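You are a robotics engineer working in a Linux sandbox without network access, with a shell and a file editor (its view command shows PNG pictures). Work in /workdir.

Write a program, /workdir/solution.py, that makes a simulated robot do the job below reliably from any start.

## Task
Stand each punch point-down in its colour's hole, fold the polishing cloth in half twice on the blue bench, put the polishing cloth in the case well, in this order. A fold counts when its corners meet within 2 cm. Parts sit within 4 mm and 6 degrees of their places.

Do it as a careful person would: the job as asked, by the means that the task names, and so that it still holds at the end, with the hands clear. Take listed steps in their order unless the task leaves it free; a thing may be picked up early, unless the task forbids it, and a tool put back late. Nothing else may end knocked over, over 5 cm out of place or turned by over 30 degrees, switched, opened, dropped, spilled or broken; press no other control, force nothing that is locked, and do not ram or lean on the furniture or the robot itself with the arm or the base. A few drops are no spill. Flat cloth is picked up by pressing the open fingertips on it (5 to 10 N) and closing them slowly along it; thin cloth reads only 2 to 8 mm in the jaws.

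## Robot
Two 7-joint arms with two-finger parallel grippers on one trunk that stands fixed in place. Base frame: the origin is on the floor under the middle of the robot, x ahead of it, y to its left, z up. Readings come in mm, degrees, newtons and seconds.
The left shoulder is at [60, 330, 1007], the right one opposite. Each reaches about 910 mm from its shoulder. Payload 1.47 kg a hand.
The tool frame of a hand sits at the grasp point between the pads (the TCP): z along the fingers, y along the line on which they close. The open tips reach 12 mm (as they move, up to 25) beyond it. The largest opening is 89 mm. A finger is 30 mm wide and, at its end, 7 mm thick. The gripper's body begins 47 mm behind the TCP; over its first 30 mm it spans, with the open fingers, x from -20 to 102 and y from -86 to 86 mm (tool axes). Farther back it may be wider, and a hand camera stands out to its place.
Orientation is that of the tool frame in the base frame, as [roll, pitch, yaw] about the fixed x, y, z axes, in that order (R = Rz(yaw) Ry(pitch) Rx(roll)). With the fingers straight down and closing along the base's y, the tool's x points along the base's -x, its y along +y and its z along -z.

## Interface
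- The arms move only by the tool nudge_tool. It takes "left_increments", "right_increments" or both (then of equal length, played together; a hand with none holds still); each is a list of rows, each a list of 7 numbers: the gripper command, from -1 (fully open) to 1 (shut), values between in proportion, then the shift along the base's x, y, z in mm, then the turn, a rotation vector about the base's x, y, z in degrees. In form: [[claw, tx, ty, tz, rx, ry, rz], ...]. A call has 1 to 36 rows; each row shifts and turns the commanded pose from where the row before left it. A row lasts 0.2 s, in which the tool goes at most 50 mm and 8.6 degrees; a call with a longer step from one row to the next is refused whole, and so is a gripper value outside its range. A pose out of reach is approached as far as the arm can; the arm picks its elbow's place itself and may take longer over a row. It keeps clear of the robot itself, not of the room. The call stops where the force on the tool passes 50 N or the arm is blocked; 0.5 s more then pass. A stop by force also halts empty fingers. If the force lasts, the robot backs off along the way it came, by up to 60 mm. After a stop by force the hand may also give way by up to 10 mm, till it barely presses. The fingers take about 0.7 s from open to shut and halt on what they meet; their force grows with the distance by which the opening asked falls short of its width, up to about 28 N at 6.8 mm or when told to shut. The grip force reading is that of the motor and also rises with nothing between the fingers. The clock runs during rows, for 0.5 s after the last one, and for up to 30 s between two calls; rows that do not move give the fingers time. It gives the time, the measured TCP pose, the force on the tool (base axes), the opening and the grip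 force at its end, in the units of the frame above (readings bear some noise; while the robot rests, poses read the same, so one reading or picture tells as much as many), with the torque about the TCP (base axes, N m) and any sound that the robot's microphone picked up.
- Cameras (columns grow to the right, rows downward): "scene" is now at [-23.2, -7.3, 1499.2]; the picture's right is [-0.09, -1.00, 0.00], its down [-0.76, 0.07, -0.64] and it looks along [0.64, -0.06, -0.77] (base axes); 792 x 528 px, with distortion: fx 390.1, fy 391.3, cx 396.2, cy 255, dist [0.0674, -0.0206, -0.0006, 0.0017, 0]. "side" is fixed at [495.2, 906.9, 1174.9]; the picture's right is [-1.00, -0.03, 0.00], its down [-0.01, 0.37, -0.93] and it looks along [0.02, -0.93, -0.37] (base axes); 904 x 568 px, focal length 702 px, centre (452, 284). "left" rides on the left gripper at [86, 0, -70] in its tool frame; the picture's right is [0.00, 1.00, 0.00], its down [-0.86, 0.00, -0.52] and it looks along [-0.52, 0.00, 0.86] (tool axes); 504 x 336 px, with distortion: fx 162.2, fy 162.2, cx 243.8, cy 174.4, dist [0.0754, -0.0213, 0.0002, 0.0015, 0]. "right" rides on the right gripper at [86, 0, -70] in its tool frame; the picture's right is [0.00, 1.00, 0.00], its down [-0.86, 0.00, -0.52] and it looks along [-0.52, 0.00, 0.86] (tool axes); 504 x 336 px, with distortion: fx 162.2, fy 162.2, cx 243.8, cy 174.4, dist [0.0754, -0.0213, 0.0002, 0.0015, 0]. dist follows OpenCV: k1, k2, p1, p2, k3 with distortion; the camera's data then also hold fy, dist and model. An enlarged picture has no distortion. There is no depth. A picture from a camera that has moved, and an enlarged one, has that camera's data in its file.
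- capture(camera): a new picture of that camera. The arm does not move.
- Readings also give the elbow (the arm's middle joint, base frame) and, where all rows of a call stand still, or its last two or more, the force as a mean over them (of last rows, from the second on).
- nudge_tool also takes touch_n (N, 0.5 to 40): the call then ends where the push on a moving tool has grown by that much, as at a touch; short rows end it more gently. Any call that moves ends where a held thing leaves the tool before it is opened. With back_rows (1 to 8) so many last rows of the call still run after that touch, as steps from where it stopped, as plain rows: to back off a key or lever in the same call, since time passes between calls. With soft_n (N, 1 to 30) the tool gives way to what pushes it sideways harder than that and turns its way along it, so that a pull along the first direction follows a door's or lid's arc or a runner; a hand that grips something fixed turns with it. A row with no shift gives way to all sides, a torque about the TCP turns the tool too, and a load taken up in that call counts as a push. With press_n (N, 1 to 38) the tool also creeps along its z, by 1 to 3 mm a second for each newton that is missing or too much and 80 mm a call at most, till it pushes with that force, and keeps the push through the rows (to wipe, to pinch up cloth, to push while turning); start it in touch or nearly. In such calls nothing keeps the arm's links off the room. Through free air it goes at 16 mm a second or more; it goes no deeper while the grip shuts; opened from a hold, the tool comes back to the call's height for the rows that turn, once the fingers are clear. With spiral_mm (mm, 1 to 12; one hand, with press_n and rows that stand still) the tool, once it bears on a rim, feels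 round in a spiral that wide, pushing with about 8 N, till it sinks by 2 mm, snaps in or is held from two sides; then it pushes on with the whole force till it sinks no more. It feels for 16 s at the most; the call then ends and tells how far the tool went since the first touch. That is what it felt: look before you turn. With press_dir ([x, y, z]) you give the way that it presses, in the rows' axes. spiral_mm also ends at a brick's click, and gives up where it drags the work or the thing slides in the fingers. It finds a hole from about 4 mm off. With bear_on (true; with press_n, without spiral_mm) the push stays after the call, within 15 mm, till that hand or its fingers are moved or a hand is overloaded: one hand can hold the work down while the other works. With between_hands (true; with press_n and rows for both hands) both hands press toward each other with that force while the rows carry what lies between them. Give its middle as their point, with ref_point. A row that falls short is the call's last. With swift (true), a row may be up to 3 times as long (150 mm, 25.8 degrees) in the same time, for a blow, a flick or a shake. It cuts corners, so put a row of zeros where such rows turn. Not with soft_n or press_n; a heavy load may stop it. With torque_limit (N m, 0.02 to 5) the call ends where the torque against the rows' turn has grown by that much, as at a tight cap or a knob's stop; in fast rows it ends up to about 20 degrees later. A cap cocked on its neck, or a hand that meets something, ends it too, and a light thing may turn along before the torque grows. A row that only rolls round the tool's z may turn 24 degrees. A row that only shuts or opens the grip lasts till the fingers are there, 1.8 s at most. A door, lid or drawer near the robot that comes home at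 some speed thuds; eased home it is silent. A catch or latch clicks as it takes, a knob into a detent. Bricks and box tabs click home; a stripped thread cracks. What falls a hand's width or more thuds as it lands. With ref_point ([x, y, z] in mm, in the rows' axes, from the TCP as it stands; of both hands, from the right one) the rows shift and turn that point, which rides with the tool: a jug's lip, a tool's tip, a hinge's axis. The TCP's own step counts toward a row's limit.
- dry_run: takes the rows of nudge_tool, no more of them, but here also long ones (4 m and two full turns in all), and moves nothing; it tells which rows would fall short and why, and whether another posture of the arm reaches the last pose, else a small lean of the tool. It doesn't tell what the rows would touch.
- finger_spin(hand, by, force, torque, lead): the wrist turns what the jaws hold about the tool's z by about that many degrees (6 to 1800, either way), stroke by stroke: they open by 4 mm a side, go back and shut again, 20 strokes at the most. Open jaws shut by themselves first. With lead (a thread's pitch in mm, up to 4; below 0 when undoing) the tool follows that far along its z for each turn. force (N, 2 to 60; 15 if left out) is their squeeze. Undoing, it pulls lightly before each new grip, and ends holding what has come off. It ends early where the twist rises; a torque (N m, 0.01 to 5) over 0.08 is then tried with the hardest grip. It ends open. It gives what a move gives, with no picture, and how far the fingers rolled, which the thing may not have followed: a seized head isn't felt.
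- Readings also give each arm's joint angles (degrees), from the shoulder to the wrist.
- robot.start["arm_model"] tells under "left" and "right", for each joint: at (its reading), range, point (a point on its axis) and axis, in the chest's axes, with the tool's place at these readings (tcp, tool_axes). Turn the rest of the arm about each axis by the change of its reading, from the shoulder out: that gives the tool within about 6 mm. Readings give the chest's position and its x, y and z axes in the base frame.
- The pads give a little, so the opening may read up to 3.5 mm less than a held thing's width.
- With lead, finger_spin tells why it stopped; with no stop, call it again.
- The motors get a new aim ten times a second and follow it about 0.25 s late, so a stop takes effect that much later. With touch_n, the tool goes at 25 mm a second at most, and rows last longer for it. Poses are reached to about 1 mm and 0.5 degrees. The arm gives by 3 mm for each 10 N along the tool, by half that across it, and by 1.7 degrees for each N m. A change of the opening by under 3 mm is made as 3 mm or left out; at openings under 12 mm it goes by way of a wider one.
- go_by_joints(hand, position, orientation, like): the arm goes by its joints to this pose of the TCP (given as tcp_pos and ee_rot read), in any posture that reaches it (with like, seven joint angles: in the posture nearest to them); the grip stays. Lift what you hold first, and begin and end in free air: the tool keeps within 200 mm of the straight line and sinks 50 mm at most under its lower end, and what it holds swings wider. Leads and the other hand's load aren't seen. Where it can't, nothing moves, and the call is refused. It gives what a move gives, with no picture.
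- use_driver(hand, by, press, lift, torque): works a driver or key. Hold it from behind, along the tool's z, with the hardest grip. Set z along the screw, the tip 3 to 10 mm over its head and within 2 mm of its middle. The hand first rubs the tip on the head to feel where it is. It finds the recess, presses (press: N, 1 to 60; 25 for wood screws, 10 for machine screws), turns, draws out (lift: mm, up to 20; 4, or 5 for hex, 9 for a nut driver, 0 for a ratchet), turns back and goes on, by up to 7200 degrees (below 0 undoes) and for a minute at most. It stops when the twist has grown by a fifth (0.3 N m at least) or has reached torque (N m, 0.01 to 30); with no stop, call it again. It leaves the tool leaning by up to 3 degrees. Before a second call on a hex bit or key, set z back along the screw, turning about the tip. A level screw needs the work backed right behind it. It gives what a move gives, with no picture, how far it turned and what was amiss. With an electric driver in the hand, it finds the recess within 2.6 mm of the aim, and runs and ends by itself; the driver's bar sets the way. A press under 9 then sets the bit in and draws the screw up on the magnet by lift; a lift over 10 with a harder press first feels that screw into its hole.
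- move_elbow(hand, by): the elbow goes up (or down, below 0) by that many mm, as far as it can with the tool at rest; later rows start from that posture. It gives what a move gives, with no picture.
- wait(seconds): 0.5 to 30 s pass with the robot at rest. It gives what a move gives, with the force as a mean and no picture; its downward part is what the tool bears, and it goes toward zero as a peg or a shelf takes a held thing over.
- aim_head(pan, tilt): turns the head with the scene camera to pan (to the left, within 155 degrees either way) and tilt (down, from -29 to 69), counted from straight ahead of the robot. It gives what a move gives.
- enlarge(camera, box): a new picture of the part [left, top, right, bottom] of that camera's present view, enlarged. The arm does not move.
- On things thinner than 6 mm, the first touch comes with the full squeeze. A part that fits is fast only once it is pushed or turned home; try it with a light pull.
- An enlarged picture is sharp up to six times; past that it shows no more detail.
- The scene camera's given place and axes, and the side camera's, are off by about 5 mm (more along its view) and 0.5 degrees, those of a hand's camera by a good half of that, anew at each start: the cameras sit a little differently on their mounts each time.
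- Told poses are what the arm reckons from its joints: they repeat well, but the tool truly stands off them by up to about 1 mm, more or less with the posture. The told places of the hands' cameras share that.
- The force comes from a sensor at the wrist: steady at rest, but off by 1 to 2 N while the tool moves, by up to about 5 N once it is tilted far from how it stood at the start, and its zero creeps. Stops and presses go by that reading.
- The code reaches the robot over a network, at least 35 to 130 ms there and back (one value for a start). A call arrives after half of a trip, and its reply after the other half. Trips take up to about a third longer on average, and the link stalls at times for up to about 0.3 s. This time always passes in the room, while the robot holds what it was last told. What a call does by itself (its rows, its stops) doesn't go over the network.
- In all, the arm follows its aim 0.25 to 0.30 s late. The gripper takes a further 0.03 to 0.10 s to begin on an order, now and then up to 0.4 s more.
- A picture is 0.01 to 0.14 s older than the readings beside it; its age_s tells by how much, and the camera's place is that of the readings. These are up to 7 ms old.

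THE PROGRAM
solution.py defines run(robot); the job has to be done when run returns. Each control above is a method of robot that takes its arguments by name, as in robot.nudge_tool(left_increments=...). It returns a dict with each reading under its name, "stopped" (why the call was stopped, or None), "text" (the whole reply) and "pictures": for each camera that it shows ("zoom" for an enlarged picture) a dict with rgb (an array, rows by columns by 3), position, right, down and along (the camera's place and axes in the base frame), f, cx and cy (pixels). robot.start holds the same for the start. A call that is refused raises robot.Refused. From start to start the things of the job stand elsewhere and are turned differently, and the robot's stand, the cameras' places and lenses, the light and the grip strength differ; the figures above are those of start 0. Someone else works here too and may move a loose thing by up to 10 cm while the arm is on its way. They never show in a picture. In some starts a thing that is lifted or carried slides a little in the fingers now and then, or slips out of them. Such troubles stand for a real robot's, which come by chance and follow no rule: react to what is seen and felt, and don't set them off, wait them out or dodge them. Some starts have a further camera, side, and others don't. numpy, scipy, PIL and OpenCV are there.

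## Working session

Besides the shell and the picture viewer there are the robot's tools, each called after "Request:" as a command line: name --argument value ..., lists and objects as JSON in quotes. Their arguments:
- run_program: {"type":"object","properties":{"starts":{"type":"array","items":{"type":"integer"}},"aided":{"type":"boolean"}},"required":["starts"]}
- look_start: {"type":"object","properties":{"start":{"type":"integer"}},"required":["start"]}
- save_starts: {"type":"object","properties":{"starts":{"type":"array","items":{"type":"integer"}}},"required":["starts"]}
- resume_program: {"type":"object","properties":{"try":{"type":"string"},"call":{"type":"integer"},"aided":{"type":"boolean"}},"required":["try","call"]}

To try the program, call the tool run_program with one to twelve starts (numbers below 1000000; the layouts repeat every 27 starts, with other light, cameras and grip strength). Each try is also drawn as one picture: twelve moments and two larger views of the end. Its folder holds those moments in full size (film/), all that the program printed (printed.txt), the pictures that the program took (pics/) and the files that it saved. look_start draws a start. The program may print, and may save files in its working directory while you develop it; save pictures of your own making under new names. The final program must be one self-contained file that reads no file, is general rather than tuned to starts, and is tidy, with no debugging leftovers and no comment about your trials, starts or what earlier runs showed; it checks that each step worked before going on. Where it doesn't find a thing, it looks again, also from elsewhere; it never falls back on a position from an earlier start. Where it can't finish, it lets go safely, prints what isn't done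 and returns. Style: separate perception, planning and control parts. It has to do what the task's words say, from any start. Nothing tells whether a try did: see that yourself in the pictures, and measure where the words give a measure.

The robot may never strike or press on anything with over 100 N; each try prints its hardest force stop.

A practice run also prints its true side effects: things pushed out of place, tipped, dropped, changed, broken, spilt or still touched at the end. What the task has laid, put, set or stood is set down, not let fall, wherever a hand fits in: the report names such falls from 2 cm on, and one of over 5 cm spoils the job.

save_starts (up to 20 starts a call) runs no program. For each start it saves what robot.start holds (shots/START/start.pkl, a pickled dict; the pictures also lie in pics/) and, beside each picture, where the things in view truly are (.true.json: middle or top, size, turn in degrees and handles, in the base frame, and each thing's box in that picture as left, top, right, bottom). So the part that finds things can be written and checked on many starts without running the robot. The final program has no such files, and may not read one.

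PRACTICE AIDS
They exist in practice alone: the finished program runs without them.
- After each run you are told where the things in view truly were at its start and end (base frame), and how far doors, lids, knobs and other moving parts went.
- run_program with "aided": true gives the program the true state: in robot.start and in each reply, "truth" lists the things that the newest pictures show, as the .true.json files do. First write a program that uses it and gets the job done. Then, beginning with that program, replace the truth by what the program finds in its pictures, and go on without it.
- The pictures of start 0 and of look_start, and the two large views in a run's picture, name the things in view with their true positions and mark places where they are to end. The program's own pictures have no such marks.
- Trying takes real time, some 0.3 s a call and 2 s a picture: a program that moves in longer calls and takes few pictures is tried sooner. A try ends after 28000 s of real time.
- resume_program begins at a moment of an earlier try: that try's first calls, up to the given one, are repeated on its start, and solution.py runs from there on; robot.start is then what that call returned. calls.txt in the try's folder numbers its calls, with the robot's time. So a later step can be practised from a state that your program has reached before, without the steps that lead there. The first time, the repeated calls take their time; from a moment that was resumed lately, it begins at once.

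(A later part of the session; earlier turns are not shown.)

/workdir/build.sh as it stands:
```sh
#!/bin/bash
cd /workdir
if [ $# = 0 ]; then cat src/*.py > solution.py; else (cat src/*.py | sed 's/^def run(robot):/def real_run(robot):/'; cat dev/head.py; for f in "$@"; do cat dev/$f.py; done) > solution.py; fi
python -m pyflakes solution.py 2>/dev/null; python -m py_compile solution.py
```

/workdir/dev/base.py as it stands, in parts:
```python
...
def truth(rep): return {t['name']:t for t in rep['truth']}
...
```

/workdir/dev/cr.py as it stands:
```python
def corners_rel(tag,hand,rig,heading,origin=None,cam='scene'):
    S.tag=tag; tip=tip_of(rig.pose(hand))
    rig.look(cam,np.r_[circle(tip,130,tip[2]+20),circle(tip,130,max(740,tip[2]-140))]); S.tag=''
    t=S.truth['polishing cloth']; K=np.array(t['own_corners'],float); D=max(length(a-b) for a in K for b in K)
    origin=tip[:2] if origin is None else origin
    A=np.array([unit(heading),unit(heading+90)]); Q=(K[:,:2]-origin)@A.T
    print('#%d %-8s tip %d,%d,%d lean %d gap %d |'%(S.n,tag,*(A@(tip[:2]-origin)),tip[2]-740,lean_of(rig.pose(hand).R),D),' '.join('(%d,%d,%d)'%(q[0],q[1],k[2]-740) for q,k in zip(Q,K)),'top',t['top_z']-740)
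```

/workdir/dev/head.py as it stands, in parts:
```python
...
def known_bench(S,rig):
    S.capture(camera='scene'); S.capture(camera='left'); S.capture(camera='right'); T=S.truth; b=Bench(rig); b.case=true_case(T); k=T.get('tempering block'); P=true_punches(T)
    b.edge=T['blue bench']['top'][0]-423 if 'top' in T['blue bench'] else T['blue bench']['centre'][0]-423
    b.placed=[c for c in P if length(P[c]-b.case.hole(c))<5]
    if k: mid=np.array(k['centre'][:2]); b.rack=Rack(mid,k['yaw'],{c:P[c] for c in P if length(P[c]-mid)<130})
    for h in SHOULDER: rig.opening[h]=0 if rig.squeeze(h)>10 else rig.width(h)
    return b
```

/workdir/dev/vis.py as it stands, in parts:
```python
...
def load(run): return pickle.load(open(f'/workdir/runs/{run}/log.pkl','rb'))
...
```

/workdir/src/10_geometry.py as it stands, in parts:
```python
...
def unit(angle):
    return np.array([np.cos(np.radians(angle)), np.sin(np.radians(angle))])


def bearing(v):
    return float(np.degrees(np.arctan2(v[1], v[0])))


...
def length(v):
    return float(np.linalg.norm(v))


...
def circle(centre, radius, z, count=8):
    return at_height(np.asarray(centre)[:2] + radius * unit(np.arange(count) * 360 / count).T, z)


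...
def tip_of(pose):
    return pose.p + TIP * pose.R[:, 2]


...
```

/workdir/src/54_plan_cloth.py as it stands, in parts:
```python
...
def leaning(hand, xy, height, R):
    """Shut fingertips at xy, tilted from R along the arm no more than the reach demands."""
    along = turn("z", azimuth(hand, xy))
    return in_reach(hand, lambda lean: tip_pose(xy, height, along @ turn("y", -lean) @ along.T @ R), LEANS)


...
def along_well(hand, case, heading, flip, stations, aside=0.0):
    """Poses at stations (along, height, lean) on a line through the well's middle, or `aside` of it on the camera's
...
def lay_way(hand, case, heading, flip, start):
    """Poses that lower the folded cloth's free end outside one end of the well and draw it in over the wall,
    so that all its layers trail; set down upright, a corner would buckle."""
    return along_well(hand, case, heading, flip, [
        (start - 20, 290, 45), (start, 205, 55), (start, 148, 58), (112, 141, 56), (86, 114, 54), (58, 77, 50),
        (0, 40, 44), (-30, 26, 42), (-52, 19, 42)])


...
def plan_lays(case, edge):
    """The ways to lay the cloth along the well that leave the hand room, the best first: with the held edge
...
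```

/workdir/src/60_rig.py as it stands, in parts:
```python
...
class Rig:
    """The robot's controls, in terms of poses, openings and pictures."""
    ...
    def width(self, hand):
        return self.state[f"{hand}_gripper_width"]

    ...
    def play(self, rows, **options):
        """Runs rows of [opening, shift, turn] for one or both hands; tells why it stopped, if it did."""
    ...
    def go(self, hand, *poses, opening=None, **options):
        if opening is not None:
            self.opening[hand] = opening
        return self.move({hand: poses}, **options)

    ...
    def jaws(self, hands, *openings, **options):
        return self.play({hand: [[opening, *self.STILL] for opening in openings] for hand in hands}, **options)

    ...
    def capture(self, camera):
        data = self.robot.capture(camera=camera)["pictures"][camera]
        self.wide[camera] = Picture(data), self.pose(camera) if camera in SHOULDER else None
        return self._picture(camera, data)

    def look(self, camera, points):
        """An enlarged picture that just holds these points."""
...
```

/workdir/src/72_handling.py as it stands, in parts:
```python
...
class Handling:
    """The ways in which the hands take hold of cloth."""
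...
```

Request:
resume_program --try "081_start231" --call 294 --aided true

```text
start 231: the program ran to its end; ended at 519 s after 15 calls; force stops 0; side effects: none; picture: runs/085_start231/film.png
truly, at the start (base frame, mm): gift case middle [594.0, 2.0, 771.0], turned 172.0 degrees; white grip punch middle [614.0, -276.0, 802.0], turned -72.0 degrees; yellow grip punch middle [496.0, -313.0, 804.0], turned -72.0 degrees; orange grip punch middle [674.0, -257.0, 806.0], turned -72.0 degrees; red grip punch middle [555.0, -295.0, 808.0], turned -72.0 degrees; pink grip punch middle [703.0, -248.0, 810.0], turned -72.0 degrees; purple grip punch middle [467.0, -323.0, 812.0], turned -72.0 degrees; blue grip punch middle [585.0, -285.0, 814.0], turned -72.0 degrees; green grip punch middle [644.0, -266.0, 816.0], turned -72.0 degrees; black grip punch middle [526.0, -304.0, 818.0], turned -72.0 degrees; polishing cloth middle [478.0, 325.0, 758.0], its own corners [[505.0, 393.0, 742.0], [584.0, 325.0, 753.0], [535.0, 239.0, 749.0], [368.0, 356.0, 741.0]], 37% lying open; blue bench top [755.0, 150.0, 740.0], turned -90.0 degrees; case well top [596.0, 21.0, 746.0], turned 172.0 degrees; tempering block middle [585.0, -285.0, 771.0], turned 18.0 degrees
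truly, at the end (base frame, mm): gift case middle [594.0, 2.0, 771.0], turned 172.0 degrees; white grip punch middle [704.0, -108.0, 802.0], turned -79.0 degrees; yellow grip punch middle [674.0, -104.0, 804.0], turned -56.0 degrees; orange grip punch middle [643.0, -100.0, 806.0], turned -64.0 degrees; red grip punch middle [612.0, -95.0, 808.0], turned -64.0 degrees; pink grip punch middle [581.0, -92.0, 810.0], turned -65.0 degrees; purple grip punch middle [551.0, -87.0, 812.0], turned -55.0 degrees; blue grip punch middle [520.0, -83.0, 814.0], turned -64.0 degrees; green grip punch middle [489.0, -79.0, 816.0], turned -64.0 degrees; black grip punch middle [458.0, -75.0, 818.0], turned -49.0 degrees; polishing cloth middle [599.0, 23.0, 752.0], its own corners [[673.0, 84.0, 751.0], [684.0, 78.0, 749.0], [683.0, 78.0, 747.0], [678.0, 63.0, 747.0]], 27% lying open; blue bench top [755.0, 150.0, 740.0], turned -90.0 degrees; case well top [596.0, 21.0, 746.0], turned 172.0 degrees; tempering block middle [585.0, -285.0, 771.0], turned 18.0 degrees
sim 518.9 real 42 calls 15
```

```bash
cd /workdir; cat > dev/peeks.py <<'E'
import pickle,cv2,numpy as np,sys
L=pickle.load(open(f'runs/{sys.argv[1]}/log.pkl','rb')); tags=sys.argv[2].split(',')
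ims=[cv2.resize(e['pic']['rgb'],(750,490)) for e in L if e['tag'] in tags and (len(sys.argv)<4 or e['n']>=int(sys.argv[3]))][-6:]
ims+= [np.zeros_like(ims[0])]*(len(ims)%2)
cv2.imwrite('v/a.png',np.vstack([np.hstack(ims[i:i+2]) for i in range(0,len(ims),2)])[...,::-1])
E
python dev/peeks.py 085_start231 peek
```

```text
(no output)
```

View /workdir/v/a.png

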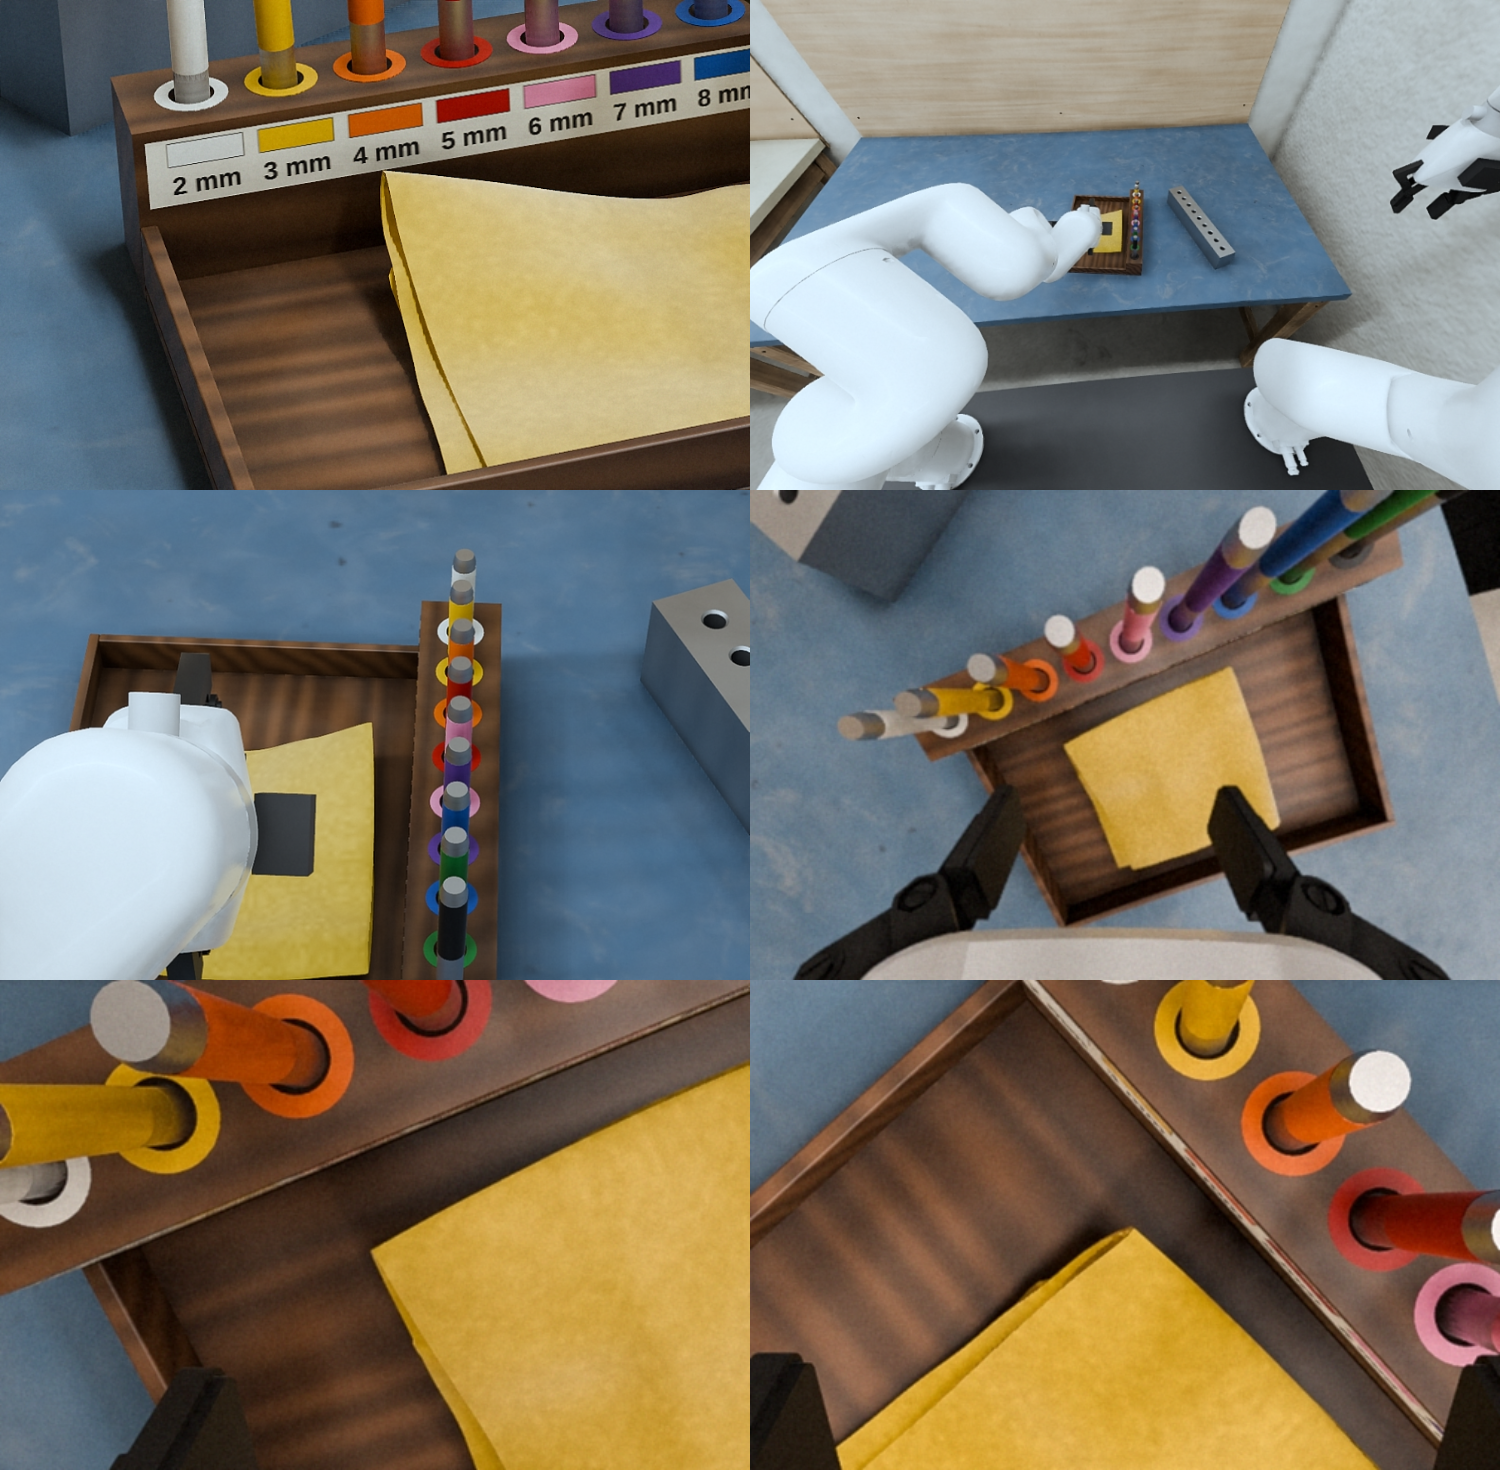

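```bash
cd /workdir; cat src/20_camera.py; sed -n 1,58p src/30_cloth_seen.py; cat dev/s5.py; python - <<'E'
import cv2
a=cv2.imread('runs/084_start231/pics/338_left.png'); cv2.imwrite('v/a.png',cv2.resize(a,None,fx=2.5,fy=2.5))
E
```

```text
# ----------------------------------------------------------------------------------------------
# Perception: pictures in, places out
# ----------------------------------------------------------------------------------------------

class Picture:
    """A picture with its camera."""

    def __init__(self, data):
        self.rgb = np.asarray(data["rgb"], np.float32)
        self.position = np.array(data["position"], float)
        self.axes = np.array([data["right"], data["down"], data["along"]], float)
        self.focal = np.array([data["f"], data.get("fy") or data["f"]], float)
        self.centre = np.array([data["cx"], data["cy"]], float)
        self.dist = data.get("dist")
        self.size = np.array(self.rgb.shape[1::-1])

    def project(self, points):
        local = (np.asarray(points, float) - self.position) @ self.axes.T
        depth = np.maximum(local[..., 2], 1e-3)
        x, y = local[..., 0] / depth, local[..., 1] / depth
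        if self.dist is not None:
            k1, k2, p1, p2, k3 = self.dist
            r = np.minimum(x * x + y * y, 4.0)
            gain = 1 + k1 * r + k2 * r ** 2 + k3 * r ** 3
            x, y = (x * gain + 2 * p1 * x * y + p2 * (r + 2 * x * x),
                    y * gain + p1 * (r + 2 * y * y) + 2 * p2 * x * y)
        return np.stack([x, y], -1) * self.focal + self.centre

    def meet(self, seen_at, other):
        """Where the rays to these points end on their level if the camera truly stands like `other`."""
        rays = (seen_at - self.position) @ self.axes.T @ other.axes
        return other.position + rays * ((seen_at[..., 2] - other.position[2]) / rays[..., 2])[..., None]

    def frame(self, points):
        """The smallest box of the picture's shape that holds the points."""
        uv = self.project(points)
        low, high = uv.min(0), uv.max(0)
        half = self.size / 2 * np.clip(((high - low) / self.size).max(), 1 / 6, 1)
        middle = np.clip((low + high) / 2, half, self.size - half)
        return [*(middle - half), *(middle + half)]

    def shifted(self, error):
        """The same picture, its camera moved (mm) and turned (degrees) along its own axes."""
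        other = copy(self)
        other.position = self.position + error[:3] @ self.axes
        other.axes = self.axes @ Rotation.from_rotvec(error[3:] @ self.axes, degrees=True).as_matrix().T
        return other

    def sample(self, points):
        """Colours at a grid of points in space; black outside the picture."""
        uv = np.clip(self.project(points), -9, 9999).astype(np.float32)
        return cv2.remap(self.rgb, uv[..., 0], uv[..., 1], cv2.INTER_LINEAR)


class TopView:
    """A picture redrawn on a level plane: rows run along x, columns along y."""

    def __init__(self, picture, centre, half, z, cell=1.0):
        count = int(2 * half / cell)
        self.cell = cell
        self.origin = np.asarray(centre, float)[:2] - (count - 1) * cell / 2
        self.xy = self.origin + cell * np.stack(np.indices((count, count)), -1)
        self.rgb = picture.sample(at_height(self.xy, z))

    def inside(self, points):
        """Mask of the convex patch that the points span."""
        cells = np.int32(np.round((points - self.origin) / self.cell))[:, ::-1]
        return cv2.fillConvexPoly(np.zeros(self.rgb.shape[:2], np.uint8), cv2.convexHull(cells.copy()), 1) > 0

    def contour(self, mask):
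        """Counter-clockwise outline of the largest patch in the mask, or None."""
        found, _ = cv2.findContours(mask.astype(np.uint8), cv2.RETR_EXTERNAL, cv2.CHAIN_APPROX_NONE)
        if not found:
            return None
        points = self.origin + self.cell * max(found, key=cv2.contourArea)[:, 0, ::-1]
        return points if cv2.contourArea(points.astype(np.float32), True) > 0 else points[::-1]


def best_match(view, image, pattern, angles, measure=cv2.TM_CCOEFF_NORMED, within=np.inf):
    """(likeness, middle, angle) of the place where an image drawn on the view looks most like the pattern,
    no farther from the view's middle than `within`."""
    count = len(image)
    offsets = np.indices(count + 1 - np.array(pattern.shape[:2])) - (count - np.array(pattern.shape[:2]))[:, None, None] / 2
    allowed = np.uint8(view.cell * np.hypot(*offsets) <= within)
    best = (-np.inf, None, None)
    for angle in angles:
        spin = cv2.getRotationMatrix2D(((count - 1) / 2,) * 2, float(angle), 1.0)
        turned = cv2.warpAffine(image, spin, (count, count), flags=cv2.WARP_INVERSE_MAP | cv2.INTER_LINEAR)
        _, likeness, _, corner = cv2.minMaxLoc(cv2.matchTemplate(turned, pattern, measure), allowed)
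        if likeness > best[0]:
            column, row = spin @ [corner[0] + (pattern.shape[1] - 1) / 2, corner[1] + (pattern.shape[0] - 1) / 2, 1]
            best = (likeness, view.origin + view.cell * np.array([row, column]), float(angle))
    return best


def pattern_grid(half_length, half_width, cell):
    rows, columns = (np.arange(-int(half / cell), int(half / cell) + 1) * cell for half in (half_length, half_width))
    return np.stack(np.meshgrid(rows, columns, indexing="ij"), -1)


def oblong_pattern(half_size, margin, cell):
    grid = np.abs(pattern_grid(*(half_size + margin), cell))
    return np.clip((half_size - grid) / cell + 0.5, 0, 1).prod(-1).astype(np.float32)


def edge_strength(picture, points, normals):
    """0 to 1 for each set of points: how plainly the colour changes across them."""
    inside, outside = (np.sqrt(picture.sample(points + side * normals) + 12) for side in (-1, 1))
    return np.tanh(np.linalg.norm(inside - outside, axis=-1) / 2).mean(-1)


def snap(picture, points, normals, reach):
    """(strength, shift): the level shift, within reach, that lays a model's edges on the picture's."""
    shift = np.zeros(3)
    for half, step in ((reach, 0.5), (0.6, 0.1)):
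        shifts = shift + at_height(pattern_grid(half, half, step).reshape(-1, 2), 0)
        strength = edge_strength(picture, points + shifts[:, None], normals)
        shift = shifts[np.argmax(strength)]
    return float(strength.max()), shift[:2]


def is_cloth(view):
    """Mask of what is yellow (wood is redder), judged against the cloth's own shade, which glare can make pale.
    Sloping parts shine almost white, and count where they border on the yellow."""
    r, g, b = np.moveaxis(cv2.GaussianBlur(view.rgb, (0, 0), 0.8), -1, 0)
    yellow = (g - b - 4) / (g + 1) * (g - b > 0.58 * (r - b))
    plain = yellow > 0.17
    if not plain.any():
        return plain
    core = ndimage.binary_opening(yellow > np.clip(0.5 * np.median(yellow[plain]), 0.12, 0.25))
    shining = (yellow > 0.02) & (r > 0.92 * np.median(r[plain]))
    return ndimage.binary_dilation(core, iterations=int(np.ceil(9 / view.cell)), mask=shining)


Corner = namedtuple("Corner", "point inward index doubt")
Box = namedtuple("Box", "centre angle size")


class Outline:
    """The cloth's silhouette on the bench, as counter-clockwise points 1 mm apart."""

    def __init__(self, contour):
        smooth = ndimage.gaussian_filter1d(contour, 1.2, axis=0, mode="wrap")
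        closed = np.vstack([smooth, smooth[:1]])
        run = np.r_[0, np.cumsum(np.linalg.norm(np.diff(closed, axis=0), axis=1))]
        steps = np.arange(0, run[-1], 1.0)
        self.points = np.stack([np.interp(steps, run, closed[:, i]) for i in (0, 1)], 1)
        moments = cv2.moments(self.points.astype(np.float32))
        self.area = moments["m00"]
        self.centre = np.array([moments["m10"], moments["m01"]]) / self.area
        self.corners = self._corners()

    def arc(self, start, stop):
        return self.points.take(np.arange(start, stop), axis=0, mode="wrap")

    def _turning(self, span):
        ahead = np.roll(self.points, -span, 0) - self.points
        behind = self.points - np.roll(self.points, span, 0)
        return wrap(np.degrees(np.arctan2(*ahead.T[::-1]) - np.arctan2(*behind.T[::-1])))

    def _corners(self):
        """Convex bends of the outline. A real corner of the cloth is a crisp right angle with
        straight sides; `doubt` grows as a bend departs from that."""
        fine, medium, coarse = self._turning(8), self._turning(22), self._turning(45)
        strength = fine + medium
        peaks = (strength == ndimage.maximum_filter1d(strength, 41, mode="wrap")) & (medium > 28)
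        found = []
        for i in np.flatnonzero(peaks):
            ends = self.arc(i - 25, i + 26)[[0, -1]]
            chord = bearing(ends[1] - ends[0])
            doubt = (0.4 * abs(fine[i] - 82) + 0.4 * abs(medium[i] - 87) + 0.3 * abs(coarse[i] - 89))
            found.append(Corner(self.points[i], chord + 90, int(i), float(doubt)))
        return found

    def box(self, facing=0.0):
        """The smallest rectangle round the outline, its own x as near to `facing` as can be."""
        centre, size, angle = cv2.minAreaRect(self.points.astype(np.float32))

def corners_rel(tag,hand,rig,heading,origin=None,cam='scene'):
    S.tag=tag; tip=tip_of(rig.pose(hand))
    rig.look(cam,np.r_[circle(tip,130,tip[2]+20),circle(tip,130,max(740,tip[2]-140))]); S.tag=''
    t=S.truth['polishing cloth']; K=np.array(t['own_corners'],float); D=max(length(a-b) for a in K for b in K)
    origin=tip[:2] if origin is None else origin
    A=np.array([unit(heading),unit(heading+90)]); Q=(K[:,:2]-origin)@A.T
    print('#%d %-8s tip %d,%d,%d lean %d gap %d |'%(S.n,tag,*(A@(tip[:2]-origin)),tip[2]-740,lean_of(rig.pose(hand).R),D),' '.join('(%d,%d,%d)'%(q[0],q[1],k[2]-740) for q,k in zip(Q,K)),'top',t['top_z']-740)
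def trial(S):
    rig=Rig(S); bench=b=known_bench(S,rig); hands=Handling(rig); job=ClothJob(rig,b); job.folds=2
    try: rig.capture('side'); cam='side'
    except S.Refused: cam='scene'
    hand,way=plan_lay(b.case,b.edge); W=b.case.well; h=bearing(tip_of(way[2])[:2]-W)
    grip=tip_of(rig.pose(hand))[:2]
    rig.go(hand,*lift_way(hand,grip,0,290),way[0],step=30); b.travel(hand,way[0])
    for k in range(7):
        rig.go(hand,*way[1:3],step=25)
        if k in(0,1,2): corners_rel('down',hand,rig,h,W,cam)
        if k==1:
            for i,p in enumerate(way[3:]): rig.go(hand,p,step=18); corners_rel(' st%d'%(i+3),hand,rig,h,W,cam)
        else: rig.go(hand,*way[3:],step=18); corners_rel('END',hand,rig,h,W,cam)
        if k<6: rig.go(hand,way[-3],leaning(hand,W,200,way[-3].R),leaning(hand,W-60*k*unit(h)+[0,30*k],290,way[0].R),way[0],step=30); b.travel(hand,way[0])
```

View /workdir/v/a.png

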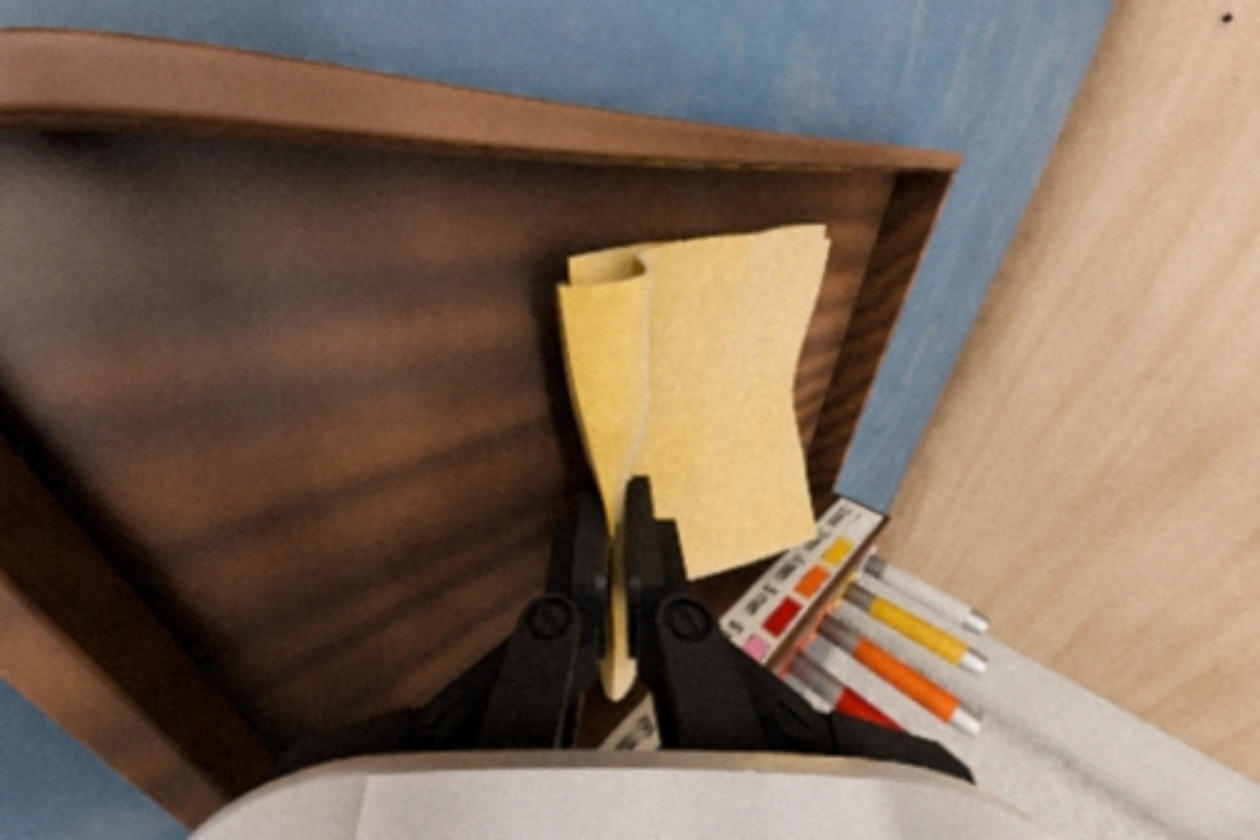

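```bash
cd /workdir; cat > dev/s8.py <<'E'
def trial(S):
    rig=Rig(S); b=known_bench(S,rig); hands=Handling(rig)
    hand,way,stroke=plan_lays(b.case,b.edge)[0]; W=b.case.well; h=bearing(tip_of(way[2])[:2]-W)
    rig.capture('side')
    for k in range(8):
        S.tag='endview'; rig.look(hand,np.r_[circle(W+45*unit(h),100,750),circle(W+45*unit(h),100,790)]); S.tag=''
        t=S.truth['polishing cloth']; K=np.array(t['own_corners'],float); A=np.array([unit(h),unit(h+90)]); Q=(K[:,:2]-W)@A.T
        print(k,S.n,'gap %d'%max(length(a-c) for a in K for c in K),' '.join('(%d,%d,%d)'%(q[0],q[1],z[2]-740) for q,z in zip(Q,K)),'top',t['top_z']-740)
        if k==7: break
        rig.go(hand,leaning(hand,W-20*unit(h),70,way[-1].R),leaning(hand,W+40*unit(h),200,way[-1].R),way[0],step=25)
        rig.go(hand,way[0]); rig.go(hand,*way[1:3],step=25)
        if k<3: corners_rel('peek',hand,rig,h,W,'side')
        if k==0:
            rig.go(hand,way[3],step=18); corners_rel('peek',hand,rig,h,W,'side')
            rig.go(hand,way[4],step=18); corners_rel('peek',hand,rig,h,W,'side')
            rig.go(hand,way[5],step=18); corners_rel('peek',hand,rig,h,W,'side')
            rig.go(hand,*way[6:],step=18)
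        else: rig.go(hand,*way[3:],step=18)
E
./build.sh cr s8
```

```text
(no output)
```

Request:
resume_program --try "081_start231" --call 294 --aided true

```text
start 231: the program ran to its end; ended at 582 s after 50 calls; force stops 0; side effects: ps cloth is still touched; picture: runs/086_start231/film.png
truly, at the start (base frame, mm): gift case middle [594.0, 2.0, 771.0], turned 172.0 degrees; white grip punch middle [614.0, -276.0, 802.0], turned -72.0 degrees; yellow grip punch middle [496.0, -313.0, 804.0], turned -72.0 degrees; orange grip punch middle [674.0, -257.0, 806.0], turned -72.0 degrees; red grip punch middle [555.0, -295.0, 808.0], turned -72.0 degrees; pink grip punch middle [703.0, -248.0, 810.0], turned -72.0 degrees; purple grip punch middle [467.0, -323.0, 812.0], turned -72.0 degrees; blue grip punch middle [585.0, -285.0, 814.0], turned -72.0 degrees; green grip punch middle [644.0, -266.0, 816.0], turned -72.0 degrees; black grip punch middle [526.0, -304.0, 818.0], turned -72.0 degrees; polishing cloth middle [478.0, 325.0, 758.0], its own corners [[505.0, 393.0, 742.0], [584.0, 325.0, 753.0], [535.0, 239.0, 749.0], [368.0, 356.0, 741.0]], 37% lying open; blue bench top [755.0, 150.0, 740.0], turned -90.0 degrees; case well top [596.0, 21.0, 746.0], turned 172.0 degrees; tempering block middle [585.0, -285.0, 771.0], turned 18.0 degrees
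truly, at the end (base frame, mm): gift case middle [594.0, 2.0, 771.0], turned 172.0 degrees; white grip punch middle [704.0, -108.0, 802.0], turned -79.0 degrees; yellow grip punch middle [674.0, -104.0, 804.0], turned -56.0 degrees; orange grip punch middle [643.0, -100.0, 806.0], turned -64.0 degrees; red grip punch middle [612.0, -95.0, 808.0], turned -64.0 degrees; pink grip punch middle [581.0, -92.0, 810.0], turned -65.0 degrees; purple grip punch middle [551.0, -87.0, 812.0], turned -55.0 degrees; blue grip punch middle [520.0, -83.0, 814.0], turned -64.0 degrees; green grip punch middle [490.0, -79.0, 816.0], turned -64.0 degrees; black grip punch middle [458.0, -75.0, 818.0], turned -49.0 degrees; polishing cloth middle [601.0, 21.0, 755.0], its own corners [[673.0, 81.0, 752.0], [685.0, 72.0, 751.0], [684.0, 73.0, 750.0], [679.0, 69.0, 748.0]], 25% lying open; blue bench top [755.0, 150.0, 740.0], turned -90.0 degrees; case well top [596.0, 21.0, 746.0], turned 172.0 degrees; tempering block middle [585.0, -285.0, 771.0], turned 18.0 degrees
0 6 gap 22 (66,74,11) (79,67,9) (77,68,7) (74,53,7) top 46.0
#10 peek     tip 161,0,148 lean 57 gap 35 | (176,64,28) (170,51,11) (165,51,9) (161,38,9) top 160.0
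#12 peek     tip 111,0,139 lean 56 gap 19 | (150,70,28) (162,65,17) (160,64,17) (157,56,17) top 151.0
#14 peek     tip 86,0,114 lean 53 gap 20 | (157,73,31) (169,68,20) (167,68,19) (164,59,18) top 126.0
#16 peek     tip 57,0,77 lean 49 gap 17 | (129,80,21) (139,78,32) (139,77,29) (140,69,28) top 90.0
1 18 gap 18 (65,75,11) (78,67,10) (77,66,9) (74,59,7) top 43.0
#22 peek     tip 162,0,149 lean 58 gap 35 | (175,63,28) (170,51,11) (164,48,8) (159,37,9) top 160.0
2 24 gap 17 (64,73,12) (78,65,11) (77,65,9) (74,60,7) top 44.0
#28 peek     tip 162,0,147 lean 58 gap 34 | (174,65,27) (167,51,10) (164,50,7) (158,40,9) top 158.0
3 30 gap 16 (65,72,12) (79,63,11) (79,63,9) (74,59,7) top 43.0
4 35 gap 16 (66,71,12) (79,61,11) (78,63,9) (74,59,7) top 43.0
5 40 gap 15 (67,71,12) (80,62,11) (79,63,9) (74,59,7) top 43.0
6 45 gap 14 (68,70,12) (80,61,11) (79,63,10) (74,58,8) top 43.0
7 50 gap 15 (67,70,12) (80,62,11) (79,63,10) (74,59,8) top 43.0
sim 581.7 real 498 calls 50
```

```bash
cd /workdir; python dev/peeks.py 086_start231 peek; cp v/a.png v/b.png; python dev/peeks.py 086_start231 endview
```

```text
(no output)
```

View /workdir/v/b.png

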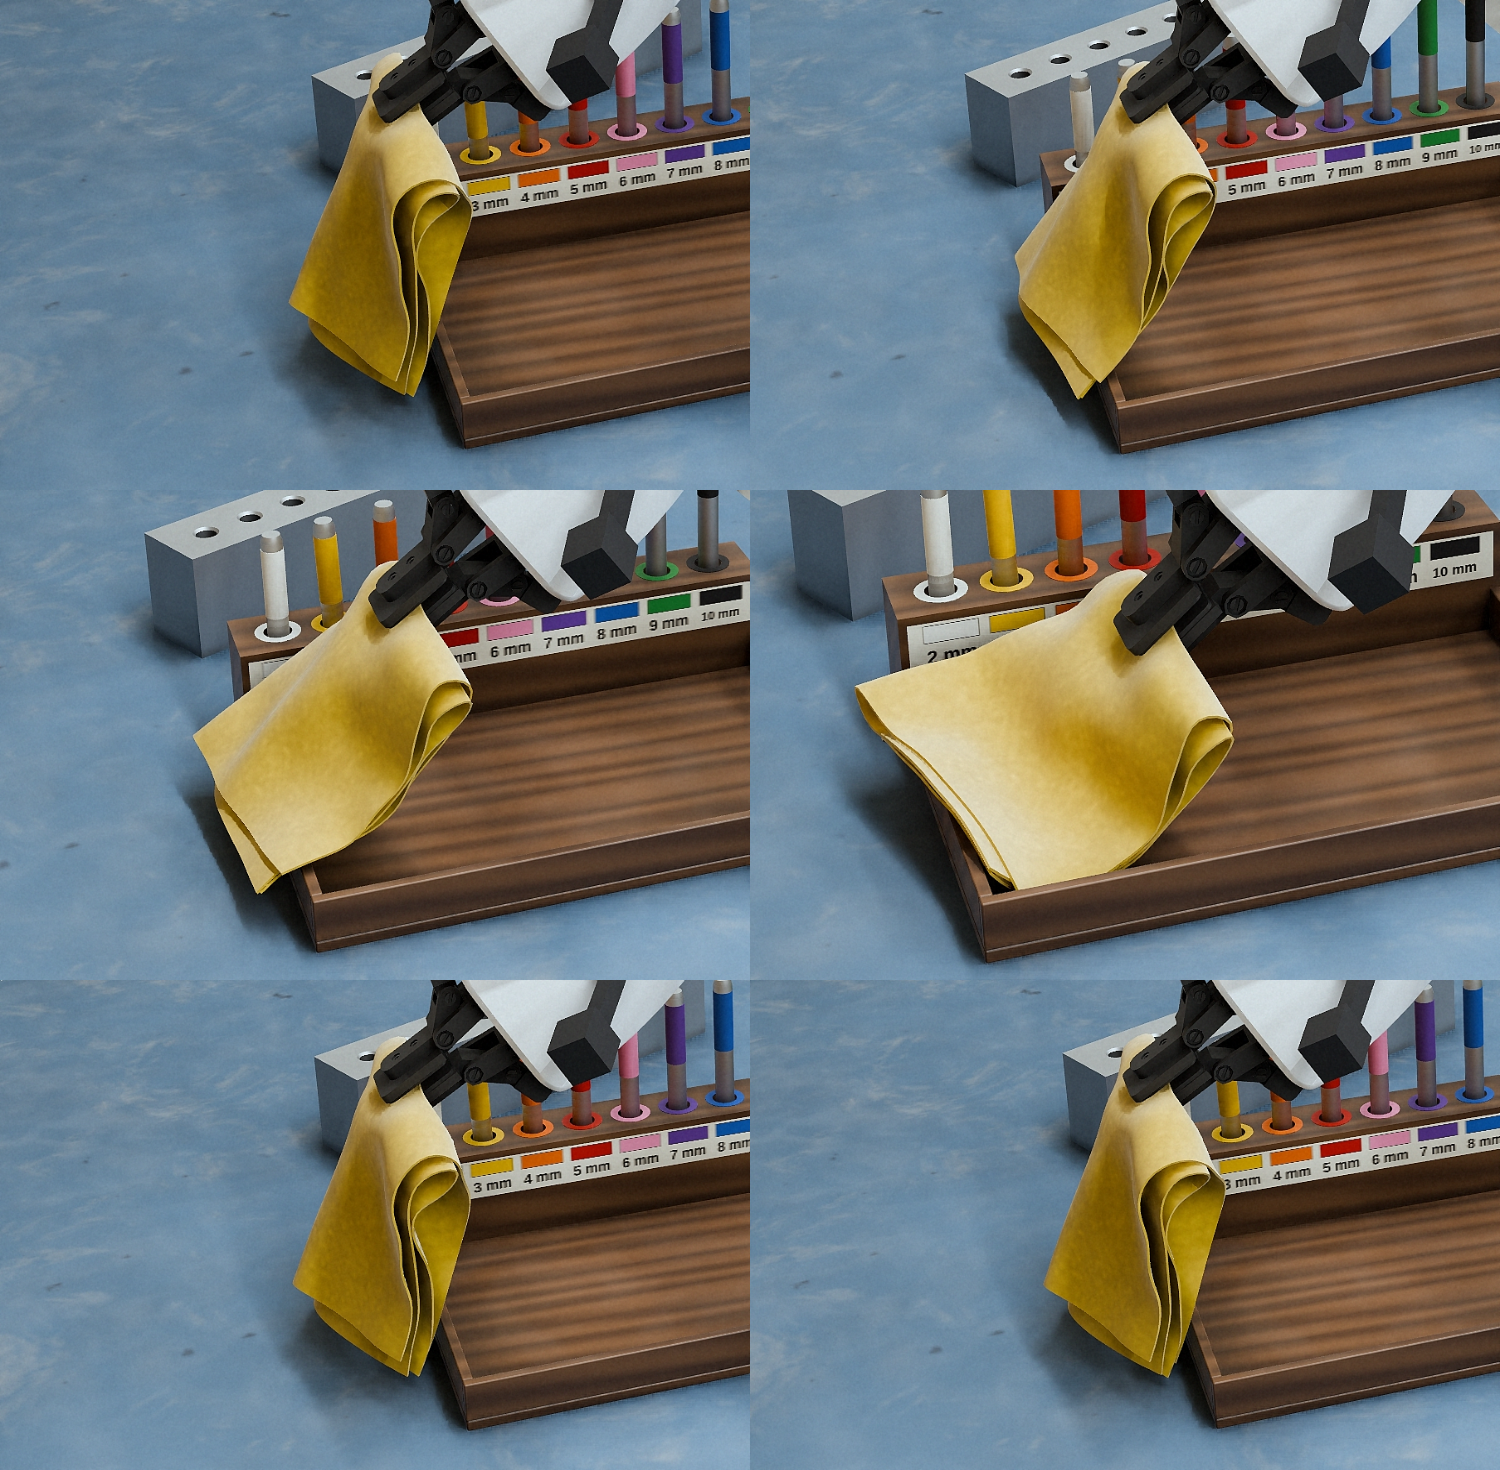

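```bash
cd /workdir; cat > dev/s8.py <<'E'
def trial(S):
    rig=Rig(S); b=known_bench(S,rig); hands=Handling(rig)
    hand,way,stroke=plan_lays(b.case,b.edge)[0]; W=b.case.well; h=bearing(tip_of(way[2])[:2]-W)
    rig.capture('side')
    for k,start in enumerate((195,178,162)):
        way=lay_way(hand,b.case,180,0,start)
        rig.go(hand,leaning(hand,W-20*unit(h),70,way[-1].R),leaning(hand,W+40*unit(h),200,way[-1].R),way[0],step=25)
        rig.go(hand,way[0]); rig.go(hand,*way[1:3],step=25)
        S.tag='peek'; rig.look(hand,np.r_[circle(W+start*unit(h),90,750),circle(W+start*unit(h),90,850)]);rig.look('scene',np.r_[circle(W+start*unit(h),90,750),circle(W+start*unit(h),90,850)]); S.tag=''
        rig.go(hand,*way[3:],step=18)
        S.tag='endview'; rig.look(hand,np.r_[circle(W+45*unit(h),100,750),circle(W+45*unit(h),100,790)]); S.tag=''
        t=S.truth['polishing cloth']; K=np.array(t['own_corners'],float); A=np.array([unit(h),unit(h+90)]); Q=(K[:,:2]-W)@A.T
        print(start,S.n,'gap %d'%max(length(a-c) for a in K for c in K),' '.join('(%d,%d,%d)'%(q[0],q[1],z[2]-740) for q,z in zip(Q,K)),'top',t['top_z']-740)
E
./build.sh cr s8
```

```text
(no output)
```

Request:
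resume_program --try "081_start231" --call 294 --aided true

```text
start 231: the program ran to its end; ended at 539 s after 27 calls; force stops 0; side effects: ps cloth is still touched; picture: runs/087_start231/film.png
truly, at the start (base frame, mm): gift case middle [594.0, 2.0, 771.0], turned 172.0 degrees; white grip punch middle [614.0, -276.0, 802.0], turned -72.0 degrees; yellow grip punch middle [496.0, -313.0, 804.0], turned -72.0 degrees; orange grip punch middle [674.0, -257.0, 806.0], turned -72.0 degrees; red grip punch middle [555.0, -295.0, 808.0], turned -72.0 degrees; pink grip punch middle [703.0, -248.0, 810.0], turned -72.0 degrees; purple grip punch middle [467.0, -323.0, 812.0], turned -72.0 degrees; blue grip punch middle [585.0, -285.0, 814.0], turned -72.0 degrees; green grip punch middle [644.0, -266.0, 816.0], turned -72.0 degrees; black grip punch middle [526.0, -304.0, 818.0], turned -72.0 degrees; polishing cloth middle [478.0, 325.0, 758.0], its own corners [[505.0, 393.0, 742.0], [584.0, 325.0, 753.0], [535.0, 239.0, 749.0], [368.0, 356.0, 741.0]], 37% lying open; blue bench top [755.0, 150.0, 740.0], turned -90.0 degrees; case well top [596.0, 21.0, 746.0], turned 172.0 degrees; tempering block middle [585.0, -285.0, 771.0], turned 18.0 degrees
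truly, at the end (base frame, mm): gift case middle [594.0, 2.0, 771.0], turned 172.0 degrees; white grip punch middle [704.0, -108.0, 802.0], turned -79.0 degrees; yellow grip punch middle [674.0, -104.0, 804.0], turned -56.0 degrees; orange grip punch middle [643.0, -100.0, 806.0], turned -64.0 degrees; red grip punch middle [612.0, -95.0, 808.0], turned -64.0 degrees; pink grip punch middle [581.0, -92.0, 810.0], turned -65.0 degrees; purple grip punch middle [551.0, -87.0, 812.0], turned -55.0 degrees; blue grip punch middle [520.0, -83.0, 814.0], turned -64.0 degrees; green grip punch middle [490.0, -79.0, 816.0], turned -64.0 degrees; black grip punch middle [458.0, -75.0, 818.0], turned -49.0 degrees; polishing cloth middle [600.0, 22.0, 755.0], its own corners [[671.0, 85.0, 751.0], [684.0, 75.0, 750.0], [683.0, 76.0, 749.0], [679.0, 69.0, 747.0]], 25% lying open; blue bench top [755.0, 150.0, 740.0], turned -90.0 degrees; case well top [596.0, 21.0, 746.0], turned 172.0 degrees; tempering block middle [585.0, -285.0, 771.0], turned 18.0 degrees
195 13 gap 18 (65,75,11) (78,68,10) (77,68,8) (74,59,7) top 43.0
178 20 gap 19 (64,75,11) (78,67,10) (77,68,9) (74,60,7) top 43.0
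162 27 gap 18 (64,73,11) (78,65,10) (77,66,9) (74,59,7) top 44.0
sim 538.8 real 213 calls 27
```

```bash
cd /workdir; python - <<'E'
import pickle,cv2,numpy as np
L=pickle.load(open('runs/087_start231/log.pkl','rb'))
ims=[cv2.resize(e['pic']['rgb'],(530,350)) for e in L if e['tag'] in('peek','endview') and e['pic'].get('dist') is None][-9:]
cv2.imwrite('v/a.png',np.vstack([np.hstack(ims[i:i+3]) for i in range(0,9,3)])[...,::-1])
E
```

```text
(no output)
```

View /workdir/v/a.png

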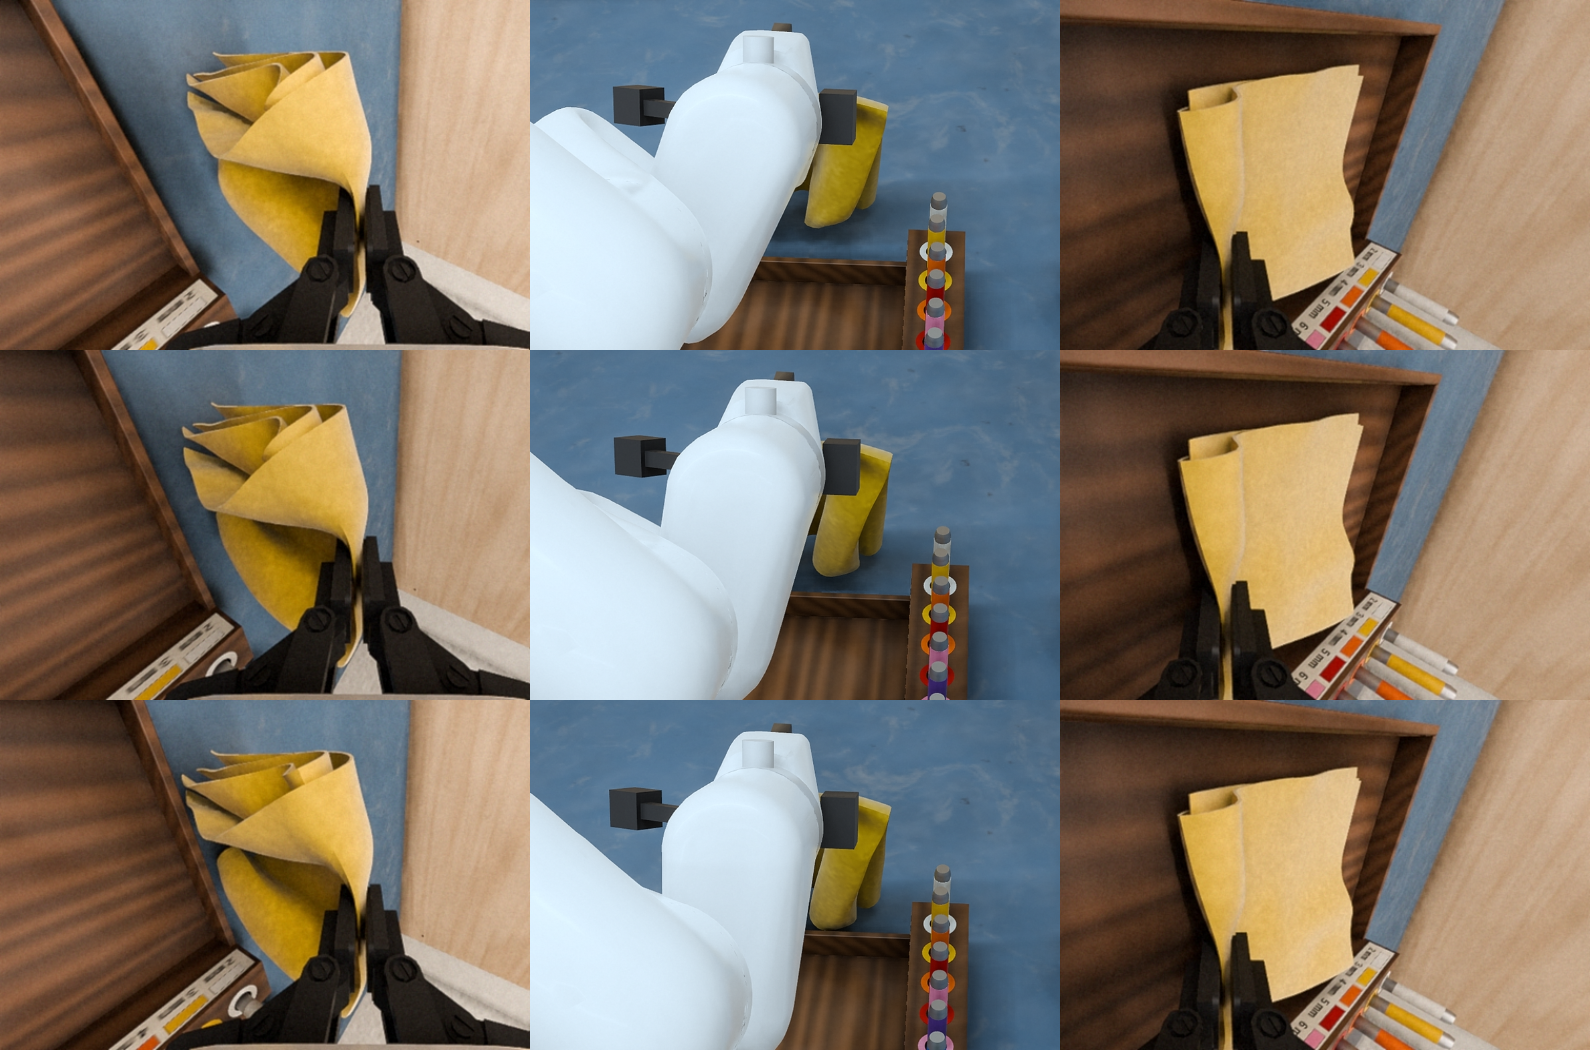

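```bash
cd /workdir; cat > dev/s8.py <<'E'
def trial(S):
    rig=Rig(S); b=known_bench(S,rig); hands=Handling(rig)
    hand,way,stroke=plan_lays(b.case,b.edge)[0]; W=b.case.well; h=bearing(tip_of(way[2])[:2]-W)
    A=lambda *st,aside=0: along_well(hand,b.case,180,0,st,aside)
    def see(tag):
        S.tag='endview'; rig.look(hand,np.r_[circle(W+45*unit(h),100,750),circle(W+45*unit(h),100,790)]); S.tag=''
        t=S.truth['polishing cloth']; K=np.array(t['own_corners'],float); Q=(K[:,:2]-W)@np.array([unit(h),unit(h+90)]).T
        print(tag,S.n,'gap %d'%max(length(a-c) for a in K for c in K),' '.join('(%d,%d,%d)'%(q[0],q[1],z[2]-740) for q,z in zip(Q,K)),'top',t['top_z']-740,'w',rig.width(hand))
        return t['top_z']-740<39
    def lay():
        rig.go(hand,way[0],step=30); rig.go(hand,*way[1:3],step=25); rig.go(hand,*way[3:],step=18)
    rig.jaws([hand],14,14,14); rig.jaws([hand],0,0); see('regrip')
    rig.go(hand,*A((-20,70,42),(40,200,42)),step=25); lay()
    if see('regrip+lay'): return
    rig.go(hand,*A((-20,70,30),(30,190,0),(30,250,-25)),step=25); lay()
    if see('reverse lean'): return
    rig.go(hand,*A((-20,70,42),(40,190,55),(40,220,75)),step=25)
    rig.play({hand:[[0,*(s*30*unit(h)),0,0,0,0] for s in (1,-1,-1,1,1,-1)]}); lay()
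    if see('level+shake'): return
E
./build.sh cr s8
```

```text
(no output)
```

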